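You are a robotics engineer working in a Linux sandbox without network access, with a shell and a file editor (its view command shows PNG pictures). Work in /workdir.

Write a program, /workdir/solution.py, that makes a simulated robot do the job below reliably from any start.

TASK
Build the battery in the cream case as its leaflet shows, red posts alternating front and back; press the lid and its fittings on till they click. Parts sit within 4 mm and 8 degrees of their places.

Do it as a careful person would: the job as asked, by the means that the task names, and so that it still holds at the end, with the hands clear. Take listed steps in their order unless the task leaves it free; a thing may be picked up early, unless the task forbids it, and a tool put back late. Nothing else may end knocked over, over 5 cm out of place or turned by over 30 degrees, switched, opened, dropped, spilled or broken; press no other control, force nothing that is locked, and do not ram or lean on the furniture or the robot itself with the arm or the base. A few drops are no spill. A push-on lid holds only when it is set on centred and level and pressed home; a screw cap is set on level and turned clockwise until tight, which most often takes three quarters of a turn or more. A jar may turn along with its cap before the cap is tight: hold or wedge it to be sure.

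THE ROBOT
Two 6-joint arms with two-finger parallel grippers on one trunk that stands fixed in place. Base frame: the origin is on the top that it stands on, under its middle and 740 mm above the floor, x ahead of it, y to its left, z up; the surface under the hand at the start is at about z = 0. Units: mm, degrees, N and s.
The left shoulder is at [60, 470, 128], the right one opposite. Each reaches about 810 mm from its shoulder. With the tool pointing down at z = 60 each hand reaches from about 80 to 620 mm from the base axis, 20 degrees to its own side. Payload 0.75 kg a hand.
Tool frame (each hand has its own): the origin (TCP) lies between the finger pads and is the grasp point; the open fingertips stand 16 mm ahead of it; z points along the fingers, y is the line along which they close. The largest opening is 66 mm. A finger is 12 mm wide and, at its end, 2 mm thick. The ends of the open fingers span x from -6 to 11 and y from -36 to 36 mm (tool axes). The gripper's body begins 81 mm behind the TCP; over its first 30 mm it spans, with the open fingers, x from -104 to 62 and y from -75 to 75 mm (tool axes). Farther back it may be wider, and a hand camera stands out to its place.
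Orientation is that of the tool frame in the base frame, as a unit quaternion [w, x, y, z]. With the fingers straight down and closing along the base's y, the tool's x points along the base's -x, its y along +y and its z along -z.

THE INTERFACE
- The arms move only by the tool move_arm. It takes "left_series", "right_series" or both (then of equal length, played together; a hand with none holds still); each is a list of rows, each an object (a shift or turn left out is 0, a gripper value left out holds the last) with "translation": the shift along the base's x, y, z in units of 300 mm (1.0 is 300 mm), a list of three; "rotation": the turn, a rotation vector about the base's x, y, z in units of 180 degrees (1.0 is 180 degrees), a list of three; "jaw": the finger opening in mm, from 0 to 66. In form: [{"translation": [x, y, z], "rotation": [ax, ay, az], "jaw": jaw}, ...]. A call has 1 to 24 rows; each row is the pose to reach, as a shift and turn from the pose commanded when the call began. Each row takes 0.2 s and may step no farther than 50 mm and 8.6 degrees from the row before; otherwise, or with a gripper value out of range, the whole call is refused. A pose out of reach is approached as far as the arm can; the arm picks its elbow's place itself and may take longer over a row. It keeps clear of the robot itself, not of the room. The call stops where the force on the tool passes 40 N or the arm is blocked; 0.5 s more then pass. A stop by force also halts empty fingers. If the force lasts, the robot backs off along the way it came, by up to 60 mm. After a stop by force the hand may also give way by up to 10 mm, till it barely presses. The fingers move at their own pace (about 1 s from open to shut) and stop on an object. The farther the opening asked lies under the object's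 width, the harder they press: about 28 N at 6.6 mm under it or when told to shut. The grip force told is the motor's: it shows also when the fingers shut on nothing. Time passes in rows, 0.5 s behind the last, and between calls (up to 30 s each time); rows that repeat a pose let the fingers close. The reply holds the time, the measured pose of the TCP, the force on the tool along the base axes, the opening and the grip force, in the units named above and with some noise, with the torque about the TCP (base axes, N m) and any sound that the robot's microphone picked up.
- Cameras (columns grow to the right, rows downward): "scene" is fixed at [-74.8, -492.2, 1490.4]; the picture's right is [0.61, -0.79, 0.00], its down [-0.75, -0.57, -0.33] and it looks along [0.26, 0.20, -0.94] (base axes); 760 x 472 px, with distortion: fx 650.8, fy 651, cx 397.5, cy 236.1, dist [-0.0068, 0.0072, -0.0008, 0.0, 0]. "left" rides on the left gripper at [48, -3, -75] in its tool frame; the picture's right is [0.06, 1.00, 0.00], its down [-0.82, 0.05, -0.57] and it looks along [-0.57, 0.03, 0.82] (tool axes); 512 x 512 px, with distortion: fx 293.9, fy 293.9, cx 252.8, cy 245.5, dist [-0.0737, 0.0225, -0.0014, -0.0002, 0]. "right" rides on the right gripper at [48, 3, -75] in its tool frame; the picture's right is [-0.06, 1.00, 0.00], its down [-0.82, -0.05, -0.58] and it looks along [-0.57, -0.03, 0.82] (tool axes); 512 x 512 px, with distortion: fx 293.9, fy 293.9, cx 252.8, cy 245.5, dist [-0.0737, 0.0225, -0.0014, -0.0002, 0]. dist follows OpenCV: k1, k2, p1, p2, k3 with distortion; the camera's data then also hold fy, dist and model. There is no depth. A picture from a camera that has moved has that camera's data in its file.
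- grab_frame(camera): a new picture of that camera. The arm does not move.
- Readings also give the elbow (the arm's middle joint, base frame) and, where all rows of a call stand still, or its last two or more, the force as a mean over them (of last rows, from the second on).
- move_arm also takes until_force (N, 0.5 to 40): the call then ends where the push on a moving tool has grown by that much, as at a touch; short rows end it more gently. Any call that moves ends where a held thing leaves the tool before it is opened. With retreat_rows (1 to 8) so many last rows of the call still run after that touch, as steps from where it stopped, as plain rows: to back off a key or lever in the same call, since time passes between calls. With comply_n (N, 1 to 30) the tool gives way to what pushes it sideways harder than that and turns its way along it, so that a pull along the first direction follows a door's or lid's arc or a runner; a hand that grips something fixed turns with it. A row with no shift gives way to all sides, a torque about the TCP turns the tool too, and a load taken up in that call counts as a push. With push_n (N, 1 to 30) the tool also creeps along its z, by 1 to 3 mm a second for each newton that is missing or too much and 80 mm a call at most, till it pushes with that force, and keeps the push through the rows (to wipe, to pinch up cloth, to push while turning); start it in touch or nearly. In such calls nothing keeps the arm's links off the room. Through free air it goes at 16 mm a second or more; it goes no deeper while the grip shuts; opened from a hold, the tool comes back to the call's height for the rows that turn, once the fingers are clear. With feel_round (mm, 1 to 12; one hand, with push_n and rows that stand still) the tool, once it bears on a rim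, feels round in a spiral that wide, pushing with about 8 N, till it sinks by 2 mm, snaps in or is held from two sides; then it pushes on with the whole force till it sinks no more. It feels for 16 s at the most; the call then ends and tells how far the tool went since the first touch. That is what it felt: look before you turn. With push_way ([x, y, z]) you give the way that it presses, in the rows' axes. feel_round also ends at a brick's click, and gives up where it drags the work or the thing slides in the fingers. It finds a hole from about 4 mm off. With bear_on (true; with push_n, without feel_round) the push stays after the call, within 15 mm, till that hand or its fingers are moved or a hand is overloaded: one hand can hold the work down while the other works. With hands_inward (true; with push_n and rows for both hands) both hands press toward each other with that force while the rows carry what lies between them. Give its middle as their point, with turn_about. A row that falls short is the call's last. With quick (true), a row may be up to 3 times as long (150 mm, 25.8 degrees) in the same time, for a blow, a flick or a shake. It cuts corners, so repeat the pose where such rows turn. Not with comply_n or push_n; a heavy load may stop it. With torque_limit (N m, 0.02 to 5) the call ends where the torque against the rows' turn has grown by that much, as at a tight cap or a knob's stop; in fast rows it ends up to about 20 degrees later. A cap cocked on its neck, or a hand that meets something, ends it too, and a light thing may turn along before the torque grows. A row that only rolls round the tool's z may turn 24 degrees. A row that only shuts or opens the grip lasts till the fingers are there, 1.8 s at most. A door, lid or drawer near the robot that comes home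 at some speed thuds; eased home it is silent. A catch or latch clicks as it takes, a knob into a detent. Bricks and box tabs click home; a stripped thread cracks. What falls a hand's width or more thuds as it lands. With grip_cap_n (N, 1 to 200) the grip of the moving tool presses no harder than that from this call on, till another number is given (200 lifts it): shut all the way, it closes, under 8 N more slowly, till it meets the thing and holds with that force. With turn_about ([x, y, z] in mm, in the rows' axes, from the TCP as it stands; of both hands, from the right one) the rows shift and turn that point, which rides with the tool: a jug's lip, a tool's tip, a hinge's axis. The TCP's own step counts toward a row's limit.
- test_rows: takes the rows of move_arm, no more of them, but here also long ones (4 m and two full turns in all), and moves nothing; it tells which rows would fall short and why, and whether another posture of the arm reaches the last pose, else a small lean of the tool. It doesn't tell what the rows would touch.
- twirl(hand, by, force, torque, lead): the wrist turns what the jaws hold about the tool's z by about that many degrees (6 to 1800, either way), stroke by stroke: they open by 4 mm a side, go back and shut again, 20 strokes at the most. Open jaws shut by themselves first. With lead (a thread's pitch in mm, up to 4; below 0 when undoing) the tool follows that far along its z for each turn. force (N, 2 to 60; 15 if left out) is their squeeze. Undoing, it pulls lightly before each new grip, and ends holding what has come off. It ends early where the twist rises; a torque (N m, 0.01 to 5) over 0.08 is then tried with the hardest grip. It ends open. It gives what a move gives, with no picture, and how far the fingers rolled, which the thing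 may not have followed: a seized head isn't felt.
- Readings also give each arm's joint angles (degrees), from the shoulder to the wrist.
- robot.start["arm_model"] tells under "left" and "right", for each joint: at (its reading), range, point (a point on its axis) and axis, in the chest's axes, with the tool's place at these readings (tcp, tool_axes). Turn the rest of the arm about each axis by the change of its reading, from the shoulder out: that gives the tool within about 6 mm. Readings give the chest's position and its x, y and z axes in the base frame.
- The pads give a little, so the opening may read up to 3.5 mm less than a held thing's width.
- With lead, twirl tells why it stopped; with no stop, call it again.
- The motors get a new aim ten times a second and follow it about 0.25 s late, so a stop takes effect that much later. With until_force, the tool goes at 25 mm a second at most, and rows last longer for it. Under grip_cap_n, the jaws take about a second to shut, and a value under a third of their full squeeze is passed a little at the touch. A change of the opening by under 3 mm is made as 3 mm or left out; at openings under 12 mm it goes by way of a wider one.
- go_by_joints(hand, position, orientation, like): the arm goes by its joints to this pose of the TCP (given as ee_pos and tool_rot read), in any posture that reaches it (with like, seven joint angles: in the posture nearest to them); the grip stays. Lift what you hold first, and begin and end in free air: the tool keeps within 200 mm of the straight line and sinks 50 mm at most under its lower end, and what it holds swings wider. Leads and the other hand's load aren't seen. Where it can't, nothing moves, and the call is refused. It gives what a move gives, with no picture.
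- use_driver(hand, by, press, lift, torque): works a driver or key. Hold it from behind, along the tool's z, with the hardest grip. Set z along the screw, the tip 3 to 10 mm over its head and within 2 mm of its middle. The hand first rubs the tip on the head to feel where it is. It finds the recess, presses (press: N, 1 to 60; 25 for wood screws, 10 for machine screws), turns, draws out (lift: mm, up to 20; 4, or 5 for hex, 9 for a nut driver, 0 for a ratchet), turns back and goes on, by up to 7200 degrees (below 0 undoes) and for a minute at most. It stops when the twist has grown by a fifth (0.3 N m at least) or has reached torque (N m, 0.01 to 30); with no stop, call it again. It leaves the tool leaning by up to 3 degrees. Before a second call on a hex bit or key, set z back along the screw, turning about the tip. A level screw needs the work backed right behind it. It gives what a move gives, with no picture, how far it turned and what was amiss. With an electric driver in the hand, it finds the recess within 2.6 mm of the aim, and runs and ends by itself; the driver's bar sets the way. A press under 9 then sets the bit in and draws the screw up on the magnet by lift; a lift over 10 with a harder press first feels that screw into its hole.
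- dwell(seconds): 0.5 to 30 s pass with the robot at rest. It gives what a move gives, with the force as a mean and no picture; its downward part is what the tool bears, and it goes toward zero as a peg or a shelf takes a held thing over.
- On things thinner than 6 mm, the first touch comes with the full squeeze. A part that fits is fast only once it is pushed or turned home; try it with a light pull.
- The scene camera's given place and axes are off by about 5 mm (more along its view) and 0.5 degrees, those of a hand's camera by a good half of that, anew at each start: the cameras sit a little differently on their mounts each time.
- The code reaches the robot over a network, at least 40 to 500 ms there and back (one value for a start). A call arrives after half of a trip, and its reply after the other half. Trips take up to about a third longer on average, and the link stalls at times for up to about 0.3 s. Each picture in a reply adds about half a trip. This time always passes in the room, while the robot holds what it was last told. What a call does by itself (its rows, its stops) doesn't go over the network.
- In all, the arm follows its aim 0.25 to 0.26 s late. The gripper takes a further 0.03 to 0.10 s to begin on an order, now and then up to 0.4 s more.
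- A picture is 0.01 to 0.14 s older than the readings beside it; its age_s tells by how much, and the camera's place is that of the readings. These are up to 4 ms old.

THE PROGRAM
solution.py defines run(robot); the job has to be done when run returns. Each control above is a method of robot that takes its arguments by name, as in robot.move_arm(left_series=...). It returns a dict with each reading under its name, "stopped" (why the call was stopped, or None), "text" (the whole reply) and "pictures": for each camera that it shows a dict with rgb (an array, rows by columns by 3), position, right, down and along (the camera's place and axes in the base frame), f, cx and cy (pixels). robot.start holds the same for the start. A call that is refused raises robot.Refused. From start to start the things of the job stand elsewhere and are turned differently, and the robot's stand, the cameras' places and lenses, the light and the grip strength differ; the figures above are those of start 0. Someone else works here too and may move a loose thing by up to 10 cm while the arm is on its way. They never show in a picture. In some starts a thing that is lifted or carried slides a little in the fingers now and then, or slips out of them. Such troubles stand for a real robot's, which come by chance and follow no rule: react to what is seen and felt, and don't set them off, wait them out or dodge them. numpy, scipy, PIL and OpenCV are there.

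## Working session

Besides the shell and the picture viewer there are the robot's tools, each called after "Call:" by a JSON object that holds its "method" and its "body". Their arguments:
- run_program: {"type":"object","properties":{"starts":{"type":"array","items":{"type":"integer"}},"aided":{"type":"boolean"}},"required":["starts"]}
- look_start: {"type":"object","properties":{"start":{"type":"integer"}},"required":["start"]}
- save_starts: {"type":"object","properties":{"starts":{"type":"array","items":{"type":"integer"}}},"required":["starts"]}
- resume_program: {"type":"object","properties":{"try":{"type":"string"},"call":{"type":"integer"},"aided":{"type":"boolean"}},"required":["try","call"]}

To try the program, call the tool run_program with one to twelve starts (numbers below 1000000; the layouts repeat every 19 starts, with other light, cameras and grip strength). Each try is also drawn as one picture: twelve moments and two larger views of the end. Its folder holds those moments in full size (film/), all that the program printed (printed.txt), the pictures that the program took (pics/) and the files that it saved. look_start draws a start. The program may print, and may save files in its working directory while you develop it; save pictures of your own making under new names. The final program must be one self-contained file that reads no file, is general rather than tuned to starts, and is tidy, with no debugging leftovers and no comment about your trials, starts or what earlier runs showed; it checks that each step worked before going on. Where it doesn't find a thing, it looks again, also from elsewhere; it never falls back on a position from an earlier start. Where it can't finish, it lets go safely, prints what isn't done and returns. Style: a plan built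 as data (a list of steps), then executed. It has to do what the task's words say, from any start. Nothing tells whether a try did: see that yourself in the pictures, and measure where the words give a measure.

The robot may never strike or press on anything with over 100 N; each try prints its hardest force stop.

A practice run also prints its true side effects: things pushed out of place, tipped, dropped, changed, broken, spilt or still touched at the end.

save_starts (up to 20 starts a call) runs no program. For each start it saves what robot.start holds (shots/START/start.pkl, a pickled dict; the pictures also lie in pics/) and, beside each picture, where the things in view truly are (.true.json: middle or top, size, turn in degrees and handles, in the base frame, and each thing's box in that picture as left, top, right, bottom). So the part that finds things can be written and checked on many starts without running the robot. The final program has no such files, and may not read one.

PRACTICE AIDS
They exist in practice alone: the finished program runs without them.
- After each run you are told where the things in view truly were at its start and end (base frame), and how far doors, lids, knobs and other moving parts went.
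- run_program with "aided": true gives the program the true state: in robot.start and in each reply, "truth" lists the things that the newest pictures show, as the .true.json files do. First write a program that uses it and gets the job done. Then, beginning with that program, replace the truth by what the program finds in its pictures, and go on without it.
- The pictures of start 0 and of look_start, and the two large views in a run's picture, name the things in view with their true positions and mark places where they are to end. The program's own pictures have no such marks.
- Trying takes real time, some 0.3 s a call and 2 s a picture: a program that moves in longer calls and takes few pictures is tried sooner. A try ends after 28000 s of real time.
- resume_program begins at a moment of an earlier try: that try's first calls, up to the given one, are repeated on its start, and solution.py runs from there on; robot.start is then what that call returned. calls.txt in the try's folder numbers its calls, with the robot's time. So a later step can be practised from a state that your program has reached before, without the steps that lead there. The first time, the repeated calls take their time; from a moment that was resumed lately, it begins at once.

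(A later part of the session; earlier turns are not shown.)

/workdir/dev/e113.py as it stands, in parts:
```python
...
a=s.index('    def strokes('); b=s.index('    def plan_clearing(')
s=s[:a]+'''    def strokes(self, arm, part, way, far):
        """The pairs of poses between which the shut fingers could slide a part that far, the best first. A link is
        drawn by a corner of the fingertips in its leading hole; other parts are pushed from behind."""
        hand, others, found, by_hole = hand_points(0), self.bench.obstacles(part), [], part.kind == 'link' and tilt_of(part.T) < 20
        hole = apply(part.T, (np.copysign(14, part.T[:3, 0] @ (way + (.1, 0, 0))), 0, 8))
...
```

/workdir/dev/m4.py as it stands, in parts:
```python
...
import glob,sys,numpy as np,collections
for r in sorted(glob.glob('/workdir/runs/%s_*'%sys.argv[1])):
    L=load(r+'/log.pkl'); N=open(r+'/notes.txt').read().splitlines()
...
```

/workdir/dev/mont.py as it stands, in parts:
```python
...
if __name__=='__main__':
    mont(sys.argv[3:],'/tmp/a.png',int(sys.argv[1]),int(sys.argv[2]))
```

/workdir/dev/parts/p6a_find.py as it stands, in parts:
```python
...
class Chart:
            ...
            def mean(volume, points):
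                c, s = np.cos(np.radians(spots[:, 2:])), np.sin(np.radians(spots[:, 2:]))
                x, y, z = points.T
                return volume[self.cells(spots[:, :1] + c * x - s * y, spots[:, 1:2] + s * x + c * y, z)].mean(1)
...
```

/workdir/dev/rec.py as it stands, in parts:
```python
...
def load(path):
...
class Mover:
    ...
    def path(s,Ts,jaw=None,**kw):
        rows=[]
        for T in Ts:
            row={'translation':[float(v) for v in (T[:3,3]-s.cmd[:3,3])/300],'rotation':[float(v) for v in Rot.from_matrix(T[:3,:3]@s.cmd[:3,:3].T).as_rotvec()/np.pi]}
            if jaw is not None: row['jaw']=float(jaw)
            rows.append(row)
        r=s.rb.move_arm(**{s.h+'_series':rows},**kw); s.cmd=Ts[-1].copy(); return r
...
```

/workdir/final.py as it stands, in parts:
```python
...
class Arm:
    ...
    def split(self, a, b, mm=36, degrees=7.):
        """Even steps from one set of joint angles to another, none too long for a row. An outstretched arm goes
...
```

Call:
{"method": "run_program", "body": {"starts": [300,301,302,303,304,305,306,307,308,309]}}

```text
start 300: the program ran to its end; ended at 1443 s after 905 calls; force stops 0; side effects: none; picture: runs/062_start300/film.png
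truly, at the start (base frame, mm): empty battery case middle [289.0, -246.0, 46.0], turned -90.0 degrees; plate pack middle [265.0, 84.0, 60.0], turned -90.0 degrees; plate pack middle [477.0, -39.0, 52.0], turned -21.0 degrees; plate pack middle [557.0, 89.0, 52.0], turned 112.0 degrees; plate pack middle [129.0, -51.0, 52.0], turned -140.0 degrees; plate pack middle [371.0, 22.0, 60.0], turned -90.0 degrees; plate pack middle [304.0, 192.0, 29.0], turned -130.0 degrees; cell link middle [383.0, -472.0, 5.0], turned -91.0 degrees; cell link middle [195.0, -298.0, 5.0], turned 20.0 degrees; cell link middle [218.0, -416.0, 5.0], turned 75.0 degrees; cell link middle [164.0, -191.0, 5.0], turned 154.0 degrees; cell link middle [153.0, -602.0, 5.0], turned -150.0 degrees; terminal pillar middle [320.0, -101.0, 20.0], turned 21.0 degrees; terminal pillar middle [63.0, -313.0, 20.0], turned -134.0 degrees; blue battery lid middle [466.0, -262.0, 20.0], turned -89.0 degrees; yellow vent strip middle [471.0, -602.0, 10.0], turned 61.0 degrees
truly, at the end (base frame, mm): empty battery case middle [289.0, -245.0, 46.0], turned -90.0 degrees; plate pack middle [290.0, -203.0, 57.0], turned 89.0 degrees; plate pack middle [288.0, -315.0, 57.0], turned 89.0 degrees; plate pack middle [289.0, -175.0, 57.0], turned -91.0 degrees; plate pack middle [289.0, -231.0, 57.0], turned -91.0 degrees; plate pack middle [289.0, -259.0, 57.0], turned 90.0 degrees; cell link middle [312.0, -189.0, 98.0], turned 89.0 degrees; cell link middle [268.0, -216.0, 98.0], turned 90.0 degrees; cell link middle [312.0, -244.0, 98.0], turned -91.0 degrees; terminal pillar middle [267.0, -174.0, 113.0], turned -105.0 degrees; blue battery lid middle [289.0, -245.0, 108.0], turned -91.0 degrees; yellow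 vent strip middle [298.0, -203.0, 129.0], turned 89.0 degrees; yellow vent strip middle [297.0, -287.0, 129.0], turned -91.0 degrees; green charge eye middle [263.0, -259.0, 127.0], turned -50.0 degrees; red post cap middle [268.0, -175.0, 127.0], turned 132.0 degrees; black post cap middle [266.0, -315.0, 127.0], turned -125.0 degrees
Setback with the pack in cell 4: the pack slipped out of the fingers.
The battery is built.

start 301: the program ran to its end; ended at 1224 s after 967 calls; force stops 1, the hardest at 40 N; side effects: none; picture: runs/062_start301/film.png
truly, at the start (base frame, mm): empty battery case middle [267.0, -149.0, 46.0], turned -88.0 degrees; plate pack middle [202.0, 203.0, 56.0], turned 25.0 degrees; plate pack middle [133.0, 62.0, 56.0], turned 108.0 degrees; plate pack middle [121.0, -183.0, 52.0], turned 126.0 degrees; plate pack middle [46.0, 174.0, 52.0], turned 37.0 degrees; plate pack middle [45.0, -97.0, 52.0], turned -72.0 degrees; plate pack middle [518.0, 114.0, 52.0], turned 106.0 degrees; cell link middle [237.0, -480.0, 5.0], turned -13.0 degrees; cell link middle [538.0, -456.0, 5.0], turned 30.0 degrees; cell link middle [188.0, -346.0, 5.0], turned 15.0 degrees; cell link middle [85.0, -22.0, 5.0], turned -90.0 degrees; cell link middle [272.0, -303.0, 5.0], turned -82.0 degrees; terminal pillar middle [243.0, -542.0, 20.0], turned 115.0 degrees; terminal pillar middle [292.0, -416.0, 20.0], turned -115.0 degrees; blue battery lid middle [395.0, -218.0, 20.0], turned -104.0 degrees; yellow vent strip middle [369.0, -358.0, 10.0], turned -11.0 degrees
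truly, at the end (base frame, mm): empty battery case middle [268.0, -148.0, 46.0], turned -88.0 degrees; plate pack middle [268.0, -163.0, 57.0], turned 92.0 degrees; plate pack middle [266.0, -78.0, 57.0], turned -88.0 degrees; plate pack middle [268.0, -135.0, 57.0], turned -88.0 degrees; cell link middle [290.0, -148.0, 98.0], turned -88.0 degrees; cell link middle [245.0, -121.0, 98.0], turned -88.0 degrees; cell link middle [247.0, -177.0, 98.0], turned -88.0 degrees; blue battery lid middle [268.0, -148.0, 108.0], turned -88.0 degrees; yellow vent strip middle [278.0, -190.0, 129.0], turned -89.0 degrees; yellow vent strip middle [276.0, -106.0, 129.0], turned -89.0 degrees; green charge eye middle [242.0, -163.0, 128.0], turned -30.0 degrees; red post cap middle [244.0, -79.0, 127.0], turned -16.0 degrees; black post cap middle [248.0, -219.0, 127.0], turned -82.0 degrees; refilled battery middle [248.0, 430.0, 58.0], turned -90.0 degrees; red terminal boot middle [293.0, 300.0, 15.0], turned -90.0 degrees; brass thumb nut middle [234.0, 300.0, 6.0], turned -90.0 degrees
Setback with the pack in cell 4: the pack slipped out of the fingers.
Setback with the pillar on cell 1: the pillar slipped out of the fingers.
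The battery is built.

start 302: the program ran to its end; ended at 1343 s after 910 calls; force stops 0; side effects: none; picture: runs/062_start302/film.png
truly, at the start (base frame, mm): empty battery case middle [309.0, -229.0, 46.0], turned -93.0 degrees; plate pack middle [132.0, 204.0, 52.0], turned 81.0 degrees; plate pack middle [137.0, -291.0, 52.0], turned 91.0 degrees; plate pack middle [61.0, -131.0, 52.0], turned 87.0 degrees; plate pack middle [413.0, 167.0, 52.0], turned 108.0 degrees; plate pack middle [489.0, 19.0, 52.0], turned 4.0 degrees; plate pack middle [445.0, -77.0, 52.0], turned 122.0 degrees; cell link middle [444.0, -385.0, 5.0], turned -25.0 degrees; cell link middle [345.0, -408.0, 5.0], turned -125.0 degrees; cell link middle [208.0, -337.0, 5.0], turned 73.0 degrees; cell link middle [216.0, -243.0, 5.0], turned -22.0 degrees; cell link middle [224.0, -103.0, 5.0], turned -28.0 degrees; terminal pillar middle [257.0, -376.0, 20.0], turned 158.0 degrees; terminal pillar middle [529.0, -462.0, 20.0], turned 57.0 degrees; blue battery lid middle [446.0, -213.0, 20.0], turned -90.0 degrees; yellow vent strip middle [368.0, -544.0, 10.0], turned 96.0 degrees
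truly, at the end (base frame, mm): empty battery case middle [310.0, -228.0, 46.0], turned -93.0 degrees; plate pack middle [307.0, -297.0, 57.0], turned 88.0 degrees; plate pack middle [312.0, -158.0, 57.0], turned -93.0 degrees; cell link middle [334.0, -172.0, 98.0], turned 87.0 degrees; cell link middle [331.0, -229.0, 98.0], turned 88.0 degrees; terminal pillar middle [291.0, -156.0, 113.0], turned -22.0 degrees; blue battery lid middle [310.0, -228.0, 108.0], turned -92.0 degrees; yellow vent strip middle [317.0, -270.0, 129.0], turned -92.0 degrees; yellow vent strip middle [321.0, -187.0, 129.0], turned 88.0 degrees; green charge eye middle [283.0, -241.0, 127.0], turned -167.0 degrees; red post cap middle [291.0, -157.0, 127.0], turned -78.0 degrees; black post cap middle [285.0, -297.0, 127.0], turned -48.0 degrees; refilled battery middle [298.0, 380.0, 58.0], turned -90.0 degrees; red terminal boot middle [343.0, 250.0, 15.0], turned -90.0 degrees; long valve cover middle [398.0, 530.0, 7.0], turned -90.0 degrees; brass thumb nut middle [284.0, 250.0, 6.0], turned -90.0 degrees
Setback with the pack in cell 4: something is in the way of the pack.
Setback with the pack in cell 4: the pack slipped out of the fingers.
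The battery is built.

start 303: the program ran to its end; ended at 1081 s after 899 calls; force stops 0; side effects: none; picture: runs/062_start303/film.png
truly, at the start (base frame, mm): empty battery case middle [312.0, -118.0, 46.0], turned -94.0 degrees; plate pack middle [124.0, -45.0, 52.0], turned 77.0 degrees; plate pack middle [349.0, 241.0, 52.0], turned -107.0 degrees; plate pack middle [146.0, 73.0, 52.0], turned -100.0 degrees; plate pack middle [451.0, 236.0, 52.0], turned 10.0 degrees; plate pack middle [167.0, 224.0, 52.0], turned 145.0 degrees; plate pack middle [469.0, 125.0, 52.0], turned -26.0 degrees; cell link middle [537.0, -396.0, 5.0], turned 32.0 degrees; cell link middle [42.0, -307.0, 5.0], turned -72.0 degrees; cell link middle [397.0, -415.0, 5.0], turned 22.0 degrees; cell link middle [309.0, -268.0, 5.0], turned 87.0 degrees; cell link middle [138.0, -116.0, 5.0], turned -46.0 degrees; terminal pillar middle [190.0, -265.0, 20.0], turned -156.0 degrees; terminal pillar middle [418.0, -347.0, 20.0], turned -179.0 degrees; blue battery lid middle [422.0, -92.0, 20.0], turned -89.0 degrees; yellow vent strip middle [419.0, -272.0, 10.0], turned 33.0 degrees
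truly, at the end (base frame, mm): empty battery case middle [311.0, -118.0, 46.0], turned -94.0 degrees; plate pack middle [312.0, -105.0, 57.0], turned -94.0 degrees; plate pack middle [311.0, -132.0, 57.0], turned 86.0 degrees; plate pack middle [316.0, -48.0, 57.0], turned -94.0 degrees; plate pack middle [306.0, -189.0, 57.0], turned 86.0 degrees; plate pack middle [308.0, -159.0, 57.0], turned -94.0 degrees; plate pack middle [315.0, -76.0, 57.0], turned 86.0 degrees; cell link middle [288.0, -143.0, 98.0], turned -94.0 degrees; cell link middle [292.0, -89.0, 98.0], turned 86.0 degrees; blue battery lid middle [311.0, -118.0, 108.0], turned -94.0 degrees; yellow vent strip middle [317.0, -161.0, 129.0], turned -94.0 degrees; yellow vent strip middle [324.0, -77.0, 129.0], turned -95.0 degrees; green charge eye middle [284.0, -130.0, 127.0], turned -146.0 degrees; red post cap middle [295.0, -47.0, 127.0], turned 71.0 degrees; black post cap middle [284.0, -186.0, 127.0], turned 69.0 degrees; refilled battery middle [298.0, 480.0, 58.0], turned -90.0 degrees
The battery is built.

start 304: the program ran to its end; ended at 1018 s after 871 calls; force stops 0; side effects: none; picture: runs/062_start304/film.png
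truly, at the start (base frame, mm): empty battery case middle [275.0, -175.0, 46.0], turned 134.0 degrees; plate pack middle [135.0, 11.0, 52.0], turned 5.0 degrees; plate pack middle [123.0, -147.0, 52.0], turned -129.0 degrees; plate pack middle [478.0, 116.0, 52.0], turned -80.0 degrees; plate pack middle [389.0, 160.0, 52.0], turned 165.0 degrees; plate pack middle [188.0, 138.0, 52.0], turned 1.0 degrees; plate pack middle [480.0, -10.0, 52.0], turned -16.0 degrees; cell link middle [95.0, -219.0, 5.0], turned 26.0 degrees; cell link middle [418.0, -360.0, 5.0], turned -117.0 degrees; cell link middle [312.0, -440.0, 5.0], turned 144.0 degrees; cell link middle [221.0, -627.0, 5.0], turned -164.0 degrees; cell link middle [321.0, -568.0, 5.0], turned -22.0 degrees; terminal pillar middle [529.0, -457.0, 20.0], turned 108.0 degrees; terminal pillar middle [239.0, -439.0, 20.0], turned 45.0 degrees; blue battery lid middle [436.0, -189.0, 20.0], turned -85.0 degrees; yellow vent strip middle [241.0, -344.0, 10.0], turned 80.0 degrees
truly, at the end (base frame, mm): empty battery case middle [278.0, -170.0, 46.0], turned 132.0 degrees; plate pack middle [288.0, -180.0, 57.0], turned 132.0 degrees; plate pack middle [325.0, -221.0, 57.0], turned 132.0 degrees; plate pack middle [231.0, -117.0, 57.0], turned -48.0 degrees; plate pack middle [270.0, -160.0, 57.0], turned -48.0 degrees; plate pack middle [250.0, -139.0, 57.0], turned 132.0 degrees; plate pack middle [306.0, -200.0, 57.0], turned -48.0 degrees; cell link middle [263.0, -184.0, 98.0], turned 132.0 degrees; cell link middle [300.0, -225.0, 98.0], turned 132.0 degrees; cell link middle [277.0, -133.0, 98.0], turned -48.0 degrees; cell link middle [224.0, -143.0, 98.0], turned 132.0 degrees; terminal pillar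 middle [247.0, -103.0, 113.0], turned -89.0 degrees; terminal pillar middle [341.0, -207.0, 113.0], turned -32.0 degrees; blue battery lid middle [278.0, -170.0, 108.0], turned 132.0 degrees; yellow vent strip middle [243.0, -145.0, 129.0], turned -48.0 degrees; yellow vent strip middle [299.0, -207.0, 129.0], turned 132.0 degrees
The battery is built.

start 305: the program ran to its end; ended at 1181 s after 925 calls; force stops 0; side effects: none; picture: runs/062_start305/film.png
truly, at the start (base frame, mm): empty battery case middle [303.0, -93.0, 46.0], turned -88.0 degrees; plate pack middle [269.0, 170.0, 60.0], turned -87.0 degrees; plate pack middle [477.0, 60.0, 52.0], turned 176.0 degrees; plate pack middle [131.0, -44.0, 52.0], turned -66.0 degrees; plate pack middle [194.0, 285.0, 52.0], turned 21.0 degrees; plate pack middle [98.0, 188.0, 52.0], turned -84.0 degrees; plate pack middle [66.0, 80.0, 52.0], turned -119.0 degrees; cell link middle [406.0, -257.0, 5.0], turned 60.0 degrees; cell link middle [539.0, -408.0, 5.0], turned 94.0 degrees; cell link middle [235.0, -404.0, 5.0], turned 83.0 degrees; cell link middle [338.0, -435.0, 5.0], turned 134.0 degrees; cell link middle [333.0, -356.0, 5.0], turned -28.0 degrees; terminal pillar middle [54.0, -198.0, 20.0], turned -62.0 degrees; terminal pillar middle [281.0, -514.0, 20.0], turned -72.0 degrees; blue battery lid middle [435.0, -103.0, 20.0], turned -82.0 degrees; yellow vent strip middle [20.0, -282.0, 10.0], turned -38.0 degrees
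truly, at the end (base frame, mm): empty battery case middle [304.0, -92.0, 46.0], turned -87.0 degrees; plate pack middle [301.0, -49.0, 57.0], turned 92.0 degrees; plate pack middle [303.0, -106.0, 57.0], turned 92.0 degrees; plate pack middle [301.0, -22.0, 57.0], turned -88.0 degrees; plate pack middle [308.0, -161.0, 57.0], turned 93.0 degrees; plate pack middle [305.0, -133.0, 57.0], turned -87.0 degrees; plate pack middle [303.0, -77.0, 57.0], turned -88.0 degrees; cell link middle [280.0, -63.0, 98.0], turned -87.0 degrees; cell link middle [323.0, -34.0, 98.0], turned -89.0 degrees; cell link middle [326.0, -90.0, 98.0], turned 92.0 degrees; terminal pillar middle [285.0, -162.0, 113.0], turned -120.0 degrees; terminal pillar middle [279.0, -22.0, 113.0], turned 49.0 degrees; blue battery lid middle [304.0, -92.0, 108.0], turned -87.0 degrees; yellow vent strip middle [311.0, -49.0, 129.0], turned 92.0 degrees; yellow vent strip middle [315.0, -133.0, 129.0], turned -87.0 degrees; green charge eye middle [278.0, -107.0, 128.0], turned -39.0 degrees
Setback with the red cap: the red cap is not where it was.
The battery is built.

start 306: the program ran to its end; ended at 1114 s after 862 calls; force stops 0; side effects: none; picture: runs/062_start306/film.png
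truly, at the start (base frame, mm): empty battery case middle [273.0, -79.0, 46.0], turned 137.0 degrees; plate pack middle [132.0, 77.0, 52.0], turned 139.0 degrees; plate pack middle [272.0, 255.0, 52.0], turned 140.0 degrees; plate pack middle [54.0, 158.0, 52.0], turned -177.0 degrees; plate pack middle [467.0, 61.0, 52.0], turned -29.0 degrees; plate pack middle [481.0, 200.0, 52.0], turned 144.0 degrees; plate pack middle [371.0, 60.0, 60.0], turned -90.0 degrees; cell link middle [372.0, -487.0, 5.0], turned -91.0 degrees; cell link middle [298.0, -352.0, 5.0], turned 45.0 degrees; cell link middle [466.0, -336.0, 5.0], turned 139.0 degrees; cell link middle [367.0, -302.0, 5.0], turned -3.0 degrees; terminal pillar middle [252.0, -292.0, 20.0], turned -137.0 degrees; terminal pillar middle [368.0, -248.0, 20.0], turned 94.0 degrees; blue battery lid middle [445.0, -119.0, 20.0], turned -90.0 degrees; yellow vent strip middle [303.0, -226.0, 10.0], turned -172.0 degrees; yellow vent strip middle [96.0, -306.0, 10.0], turned -35.0 degrees
truly, at the end (base frame, mm): empty battery case middle [275.0, -77.0, 46.0], turned 137.0 degrees; plate pack middle [264.0, -67.0, 57.0], turned -42.0 degrees; plate pack middle [244.0, -48.0, 57.0], turned 137.0 degrees; plate pack middle [307.0, -105.0, 57.0], turned -43.0 degrees; plate pack middle [225.0, -29.0, 57.0], turned -43.0 degrees; plate pack middle [286.0, -86.0, 57.0], turned 137.0 degrees; cell link middle [220.0, -54.0, 98.0], turned -43.0 degrees; cell link middle [260.0, -93.0, 98.0], turned 137.0 degrees; cell link middle [302.0, -130.0, 98.0], turned -43.0 degrees; blue battery lid middle [275.0, -77.0, 108.0], turned 137.0 degrees; yellow vent strip middle [238.0, -55.0, 129.0], turned -42.0 degrees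; yellow vent strip middle [300.0, -112.0, 129.0], turned 137.0 degrees; green charge eye middle [283.0, -48.0, 127.0], turned 101.0 degrees; red post cap middle [342.0, -108.0, 127.0], turned -134.0 degrees; black post cap middle [239.0, -13.0, 127.0], turned 139.0 degrees; refilled battery middle [298.0, 480.0, 58.0], turned -90.0 degrees
The battery is built.

start 307: the program ran to its end; ended at 1088 s after 941 calls; force stops 0; side effects: none; picture: runs/062_start307/film.png
truly, at the start (base frame, mm): empty battery case middle [275.0, -93.0, 46.0], turned -93.0 degrees; plate pack middle [432.0, 69.0, 52.0], turned 17.0 degrees; plate pack middle [430.0, 235.0, 52.0], turned -12.0 degrees; plate pack middle [184.0, -23.0, 52.0], turned 164.0 degrees; plate pack middle [547.0, 139.0, 52.0], turned 82.0 degrees; plate pack middle [326.0, 130.0, 60.0], turned -89.0 degrees; plate pack middle [360.0, -49.0, 52.0], turned 179.0 degrees; cell link middle [64.0, -68.0, 5.0], turned -59.0 degrees; cell link middle [316.0, -238.0, 5.0], turned 172.0 degrees; cell link middle [130.0, -254.0, 5.0], turned -152.0 degrees; cell link middle [75.0, -341.0, 5.0], turned -97.0 degrees; cell link middle [352.0, -297.0, 5.0], turned -95.0 degrees; terminal pillar middle [358.0, -501.0, 20.0], turned 63.0 degrees; terminal pillar middle [251.0, -357.0, 20.0], turned 167.0 degrees; blue battery lid middle [433.0, -110.0, 20.0], turned -90.0 degrees; yellow vent strip middle [464.0, -412.0, 10.0], turned -28.0 degrees
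truly, at the end (base frame, mm): empty battery case middle [275.0, -92.0, 46.0], turned -94.0 degrees; plate pack middle [272.0, -161.0, 57.0], turned 86.0 degrees; plate pack middle [281.0, -22.0, 57.0], turned -93.0 degrees; plate pack middle [275.0, -107.0, 57.0], turned 86.0 degrees; plate pack middle [277.0, -50.0, 57.0], turned 86.0 degrees; plate pack middle [277.0, -77.0, 57.0], turned -93.0 degrees; cell link middle [255.0, -62.0, 98.0], turned -94.0 degrees; blue battery lid middle [275.0, -92.0, 108.0], turned -93.0 degrees; yellow vent strip middle [287.0, -50.0, 129.0], turned -93.0 degrees; yellow vent strip middle [282.0, -134.0, 129.0], turned -94.0 degrees; green charge eye middle [249.0, -104.0, 127.0], turned 129.0 degrees; red post cap middle [258.0, -21.0, 127.0], turned -39.0 degrees; black post cap middle [249.0, -160.0, 127.0], turned 12.0 degrees; refilled battery middle [298.0, 480.0, 58.0], turned -90.0 degrees; red terminal boot middle [343.0, 350.0, 15.0], turned -90.0 degrees; brass thumb nut middle [284.0, 350.0, 6.0], turned -90.0 degrees
The battery is built.

start 308: the program ran to its end; ended at 1319 s after 998 calls; force stops 0; side effects: none; picture: runs/062_start308/film.png
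truly, at the start (base frame, mm): empty battery case middle [241.0, -109.0, 46.0], turned 93.0 degrees; plate pack middle [240.0, 232.0, 52.0], turned -95.0 degrees; plate pack middle [180.0, 176.0, 56.0], turned 114.0 degrees; plate pack middle [464.0, 109.0, 52.0], turned -5.0 degrees; plate pack middle [509.0, 209.0, 52.0], turned 59.0 degrees; plate pack middle [154.0, 29.0, 52.0], turned -44.0 degrees; plate pack middle [371.0, 60.0, 60.0], turned -90.0 degrees; cell link middle [125.0, -64.0, 5.0], turned 79.0 degrees; cell link middle [393.0, -543.0, 5.0], turned 119.0 degrees; cell link middle [333.0, -497.0, 5.0], turned -27.0 degrees; cell link middle [64.0, -345.0, 5.0], turned 42.0 degrees; terminal pillar middle [185.0, -369.0, 20.0], turned -127.0 degrees; terminal pillar middle [116.0, -360.0, 20.0], turned 177.0 degrees; blue battery lid middle [393.0, -108.0, 20.0], turned -63.0 degrees; yellow vent strip middle [318.0, -258.0, 10.0], turned 175.0 degrees; yellow vent strip middle [402.0, -349.0, 10.0], turned 52.0 degrees
truly, at the end (base frame, mm): empty battery case middle [243.0, -108.0, 46.0], turned 93.0 degrees; plate pack middle [243.0, -93.0, 57.0], turned -87.0 degrees; plate pack middle [241.0, -65.0, 57.0], turned 93.0 degrees; plate pack middle [239.0, -38.0, 57.0], turned -87.0 degrees; cell link middle [268.0, -133.0, 98.0], turned 93.0 degrees; blue battery lid middle [243.0, -108.0, 108.0], turned 93.0 degrees; yellow vent strip middle [236.0, -150.0, 129.0], turned 93.0 degrees; yellow vent strip middle [232.0, -66.0, 129.0], turned -87.0 degrees; green charge eye middle [268.0, -92.0, 127.0], turned 41.0 degrees; red post cap middle [269.0, -176.0, 127.0], turned -119.0 degrees; black post cap middle [262.0, -37.0, 127.0],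 turned 73.0 degrees; refilled battery middle [298.0, 480.0, 58.0], turned -90.0 degrees; red terminal boot middle [343.0, 350.0, 15.0], turned -90.0 degrees; brass thumb nut middle [284.0, 350.0, 6.0], turned -90.0 degrees; black terminal boot middle [343.0, 294.0, 15.0], turned -90.0 degrees; brass thumb nut middle [284.0, 294.0, 6.0], turned -90.0 degrees
Setback with the link from cell 5 to 6: the link is not where it was.
The battery is built.

start 309: the program ran to its end; ended at 1215 s after 1004 calls; force stops 0; side effects: none; picture: runs/062_start309/film.png
truly, at the start (base frame, mm): empty battery case middle [211.0, -153.0, 46.0], turned 172.0 degrees; plate pack middle [178.0, 197.0, 56.0], turned 92.0 degrees; plate pack middle [265.0, 122.0, 60.0], turned -90.0 degrees; plate pack middle [481.0, 125.0, 52.0], turned 150.0 degrees; plate pack middle [165.0, 119.0, 52.0], turned -152.0 degrees; plate pack middle [90.0, -47.0, 52.0], turned 4.0 degrees; plate pack middle [283.0, -24.0, 52.0], turned -159.0 degrees; cell link middle [418.0, -360.0, 5.0], turned 108.0 degrees; cell link middle [292.0, -323.0, 5.0], turned -134.0 degrees; cell link middle [121.0, -301.0, 5.0], turned 47.0 degrees; cell link middle [202.0, -302.0, 5.0], turned -174.0 degrees; cell link middle [181.0, -363.0, 5.0], turned 75.0 degrees; terminal pillar middle [362.0, -350.0, 20.0], turned 138.0 degrees; terminal pillar middle [415.0, -275.0, 20.0], turned 83.0 degrees; blue battery lid middle [382.0, -99.0, 20.0], turned -93.0 degrees; yellow vent strip middle [480.0, -258.0, 10.0], turned -89.0 degrees
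truly, at the end (base frame, mm): empty battery case middle [211.0, -152.0, 46.0], turned 172.0 degrees; plate pack middle [197.0, -150.0, 57.0], turned -7.0 degrees; plate pack middle [253.0, -157.0, 57.0], turned -8.0 degrees; plate pack middle [141.0, -142.0, 57.0], turned -8.0 degrees; plate pack middle [169.0, -146.0, 57.0], turned 172.0 degrees; plate pack middle [280.0, -162.0, 57.0], turned 172.0 degrees; plate pack middle [224.0, -155.0, 57.0], turned 172.0 degrees; cell link middle [241.0, -134.0, 98.0], turned -8.0 degrees; cell link middle [152.0, -165.0, 98.0], turned -8.0 degrees; cell link middle [263.0, -182.0, 98.0], turned 172.0 degrees; cell link middle [186.0, -126.0, 98.0], turned -8.0 degrees; terminal pillar middle [283.0, -140.0, 113.0], turned 9.0 degrees; blue battery lid middle [211.0, -152.0, 108.0], turned 172.0 degrees; yellow vent strip middle [168.0, -155.0, 129.0], turned 172.0 degrees; yellow vent strip middle [251.0, -167.0, 129.0], turned -8.0 degrees; green charge eye middle [201.0, -125.0, 127.0], turned -177.0 degrees
The battery is built.
```

```bash
cd /workdir/runs/062_start301; ls; ls pics | tail -4; ls pics | wc -l; ls film; sed -n '1,3p;700,704p' calls.txt | cut -c1-200; grep -n -i -E "stop|snap" calls.txt | cut -c1-200 | head; cat pics/$(ls pics | grep json | tail -1) | head -c 600
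```

```text
calls.txt
film
film.png
pics
printed.txt
solution.py
991_right.json
991_right.png
993_right.json
993_right.png
660
00_0s.png
01_34s.png
02_71s.png
03_124s.png
04_208s.png
05_294s.png
06_408s.png
07_564s.png
08_738s.png
09_915s.png
10_1071s.png
11_1224s.png
1 1.1 s go_by_joints
2 2.1 s go_by_joints
3 5.2 s move_arm
700 911.5 s move_arm
701 911.6 s grab_frame
702 913.2 s move_arm
703 915.4 s move_arm
704 915.5 s grab_frame
{"position": [398.0, -468.9, 137.0], "right": [-0.912, -0.4101, -0.0102], "down": [-0.3365, 0.7338, 0.5902], "along": [-0.2345, 0.5417, -0.8072], "f": 293.9, "cx": 252.8, "cy": 245.5, "fy": 293.9, "dist": [-0.0737, 0.0225, -0.0014, -0.0002, 0], "model": "radial", "age_s": 0.03}
```

```bash
cd /workdir/dev; cat > chk.py <<'E'
"""chk.py RUNNO: the open case before the lid, and the finished battery, from the hand camera"""
import glob,sys,json,numpy as np,cv2,os
C={0:(275,-175,134),1:(303,-92,-88),2:(274,-79,137),3:(274,-94,-93),4:(241,-109,93),5:(211,-153,172),6:(262,-135,-92),7:(273,-110,-90),8:(276,-132,-92),9:(273,-110,-90),10:(273,-110,-90),11:(295,-135,112),12:(263,-86,-87),15:(289,-246,-90),16:(267,-149,-88),17:(309,-229,-93),18:(312,-118,-94)}
for s in (13,14):
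    T=json.load(open(glob.glob('/workdir/shots/%d/pics/*scene.true.json'%s)[0])); T=T if isinstance(T,list) else T.get('things')
    t=[t for t in T if 'case' in t['name']][0]; C[s]=(*(t.get('middle') or t.get('centre'))[:2],t.get('turn',t.get('yaw',t.get('turned'))))
def top(f,c,z):
    j=json.load(open(f[:-4]+'.json')); R=np.array([j['right'],j['down'],j['along']]); a=np.radians(c[2])
    x,y=np.meshgrid(np.arange(-115,115,.62),np.arange(65,-65,-.62)); P=np.stack([c[0]+x*np.cos(a)-y*np.sin(a),c[1]+x*np.sin(a)+y*np.cos(a),0*x+z],-1)
    Q=(P-j['position'])@R.T; uv=(Q[...,:2]/Q[...,2:]*j['f']+(j['cx'],j['cy'])).astype(np.float32)
    return uv,j
rows=[]
for r in sorted(glob.glob('/workdir/runs/%s_*'%sys.argv[1])):
    s=int(r.split('start')[1]); c=C[s%19]; F=sorted(glob.glob(r+'/pics/*right.png'),key=lambda f:int(os.path.basename(f).split('_')[0]))
    blue=[]
    for f in F:
        im=cv2.imread(f,cv2.IMREAD_REDUCED_COLOR_8).astype(float); blue.append((im[...,0]>1.9*im[...,2]+10).mean())
    blue=np.array(blue); k=next(i for i in range(len(F)//2,len(F)) if (blue[i:i+4]>.1).all())
    def pick(idx,z):
        best=None
        for i in idx:
            uv,j=top(F[i],c,z); inner=uv[40:-40:10,45:-45:10]
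            vis=((inner>0)&(inner<(512,300))).all(-1).mean()
            if j['position'][2]>215 and (best is None or vis>best[0]+.1): best=vis,i,uv
        im=cv2.remap(cv2.imread(F[best[1]]),best[2],None,cv2.INTER_CUBIC); im=np.clip(im*(200/max(np.percentile(im,98),1)),0,255).astype(np.uint8)
        cv2.putText(im,'%d %s'%(s,os.path.basename(F[best[1]])[:4]),(2,14),0,.5,(0,255,255),1); return im
    rows.append(np.hstack([pick(list(range(k-3,k+7)),98),pick([len(F)-1,len(F)-2],120)]))
if len(rows)%2: rows.append(0*rows[0])
cv2.imwrite('/tmp/a.png',np.vstack([np.hstack(rows[i:i+2]) for i in range(0,len(rows),2)]))
E
python3 chk.py 062
```

```text
(no output)
```

View /tmp/a.png

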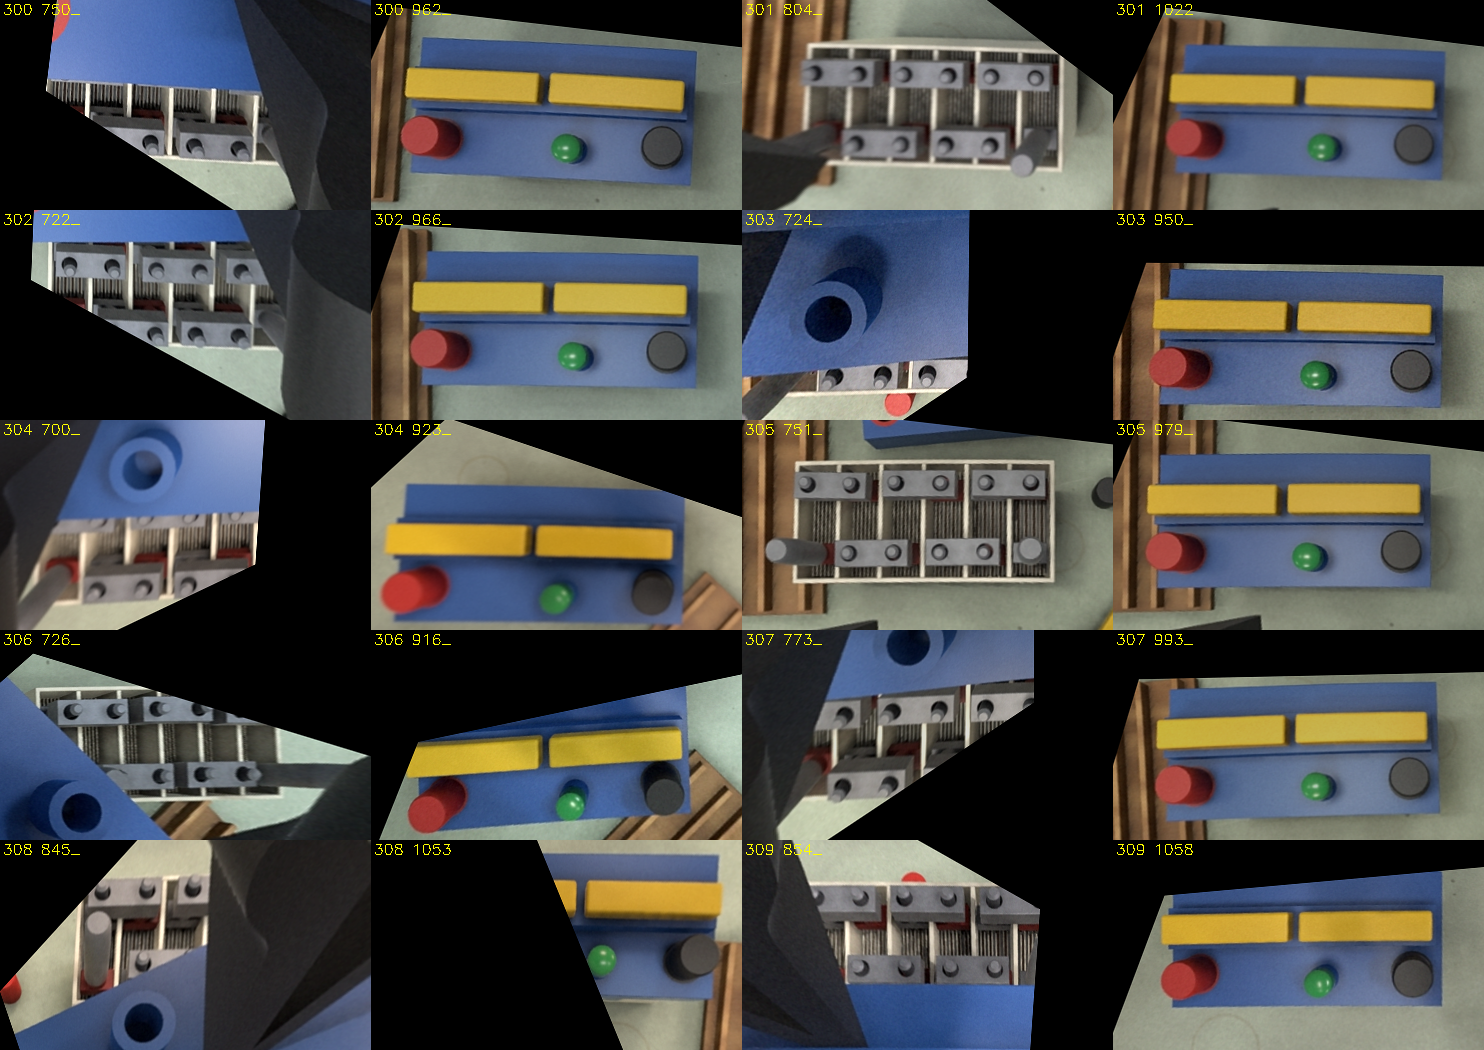

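```bash
cd /workdir/dev; python3 - <<'E'
s=open('chk.py').read()
s=s.replace("    rows.append(np.hstack([pick(list(range(k-3,k+7)),98),","""    Z=[json.load(open(f[:-4]+'.json'))['position'] for f in F]
    low=max(i for i in range(k-25,k) if Z[i][2]<222 and blue[i]<.3 and all(abs(Z[j][0]-Z[i][0])+abs(Z[j][1]-Z[i][1])<14 and Z[j][2]>195 for j in (i-1,i)) and np.hypot(Z[i][0]-c[0],Z[i][1]-c[1])<135)
    rows.append(np.hstack([pick([low+1],98),""")
open('chk.py','w').write(s)
E
python3 chk.py 062
```

```text
Traceback (most recent call last):
  File "/workdir/dev/chk.py", line 29, in <module>
    rows.append(np.hstack([pick([low+1],98),pick([len(F)-1,len(F)-2],120)]))
                           ~~~~^^^^^^^^^^^^
  File "/workdir/dev/chk.py", line 25, in pick
    im=cv2.remap(cv2.imread(F[best[1]]),best[2],None,cv2.INTER_CUBIC); im=np.clip(im*(200/max(np.percentile(im,98),1)),0,255).astype(np.uint8)
                              ~~~~^^^
TypeError: 'NoneType' object is not subscriptable
```

View /tmp/a.png

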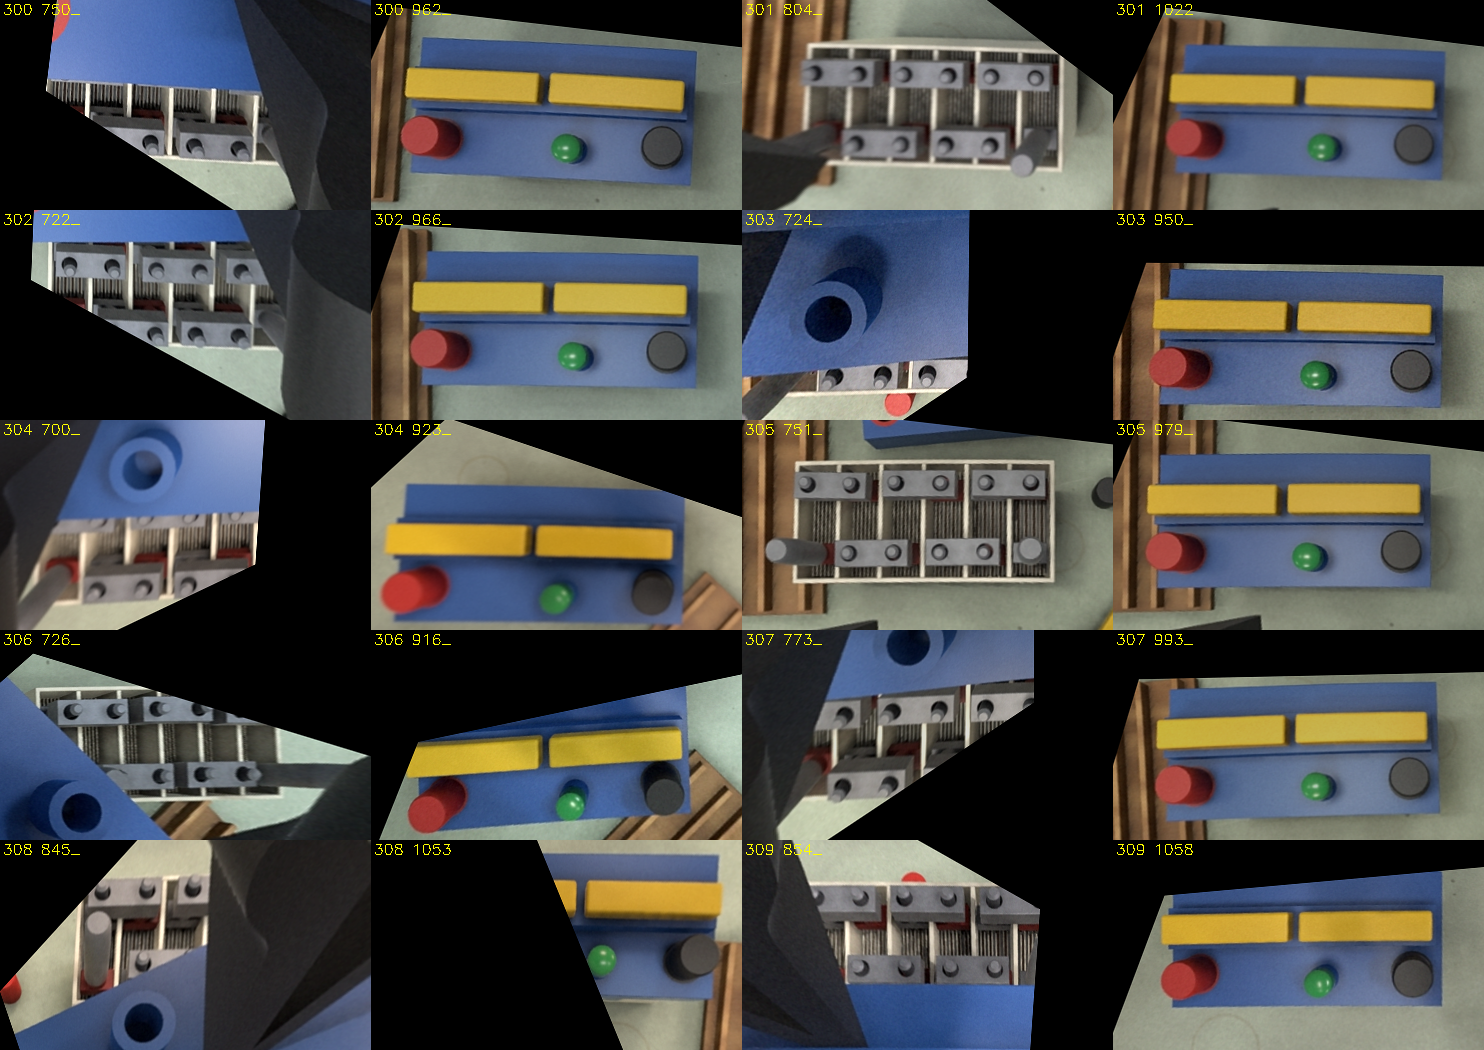

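```bash
cd /workdir/dev; python3 - <<'E'
import re
s=open('chk.py').read()
s=re.sub(r"    low=max.*\n","    g=next(i for i in range(k,len(F)) if Z[i][2]<150); low=max(i for i in range(g) if Z[i][2]>300)-1\n",s)
open('chk.py','w').write(s)
E
python3 chk.py 062 && echo ok
```

```text
ok
```

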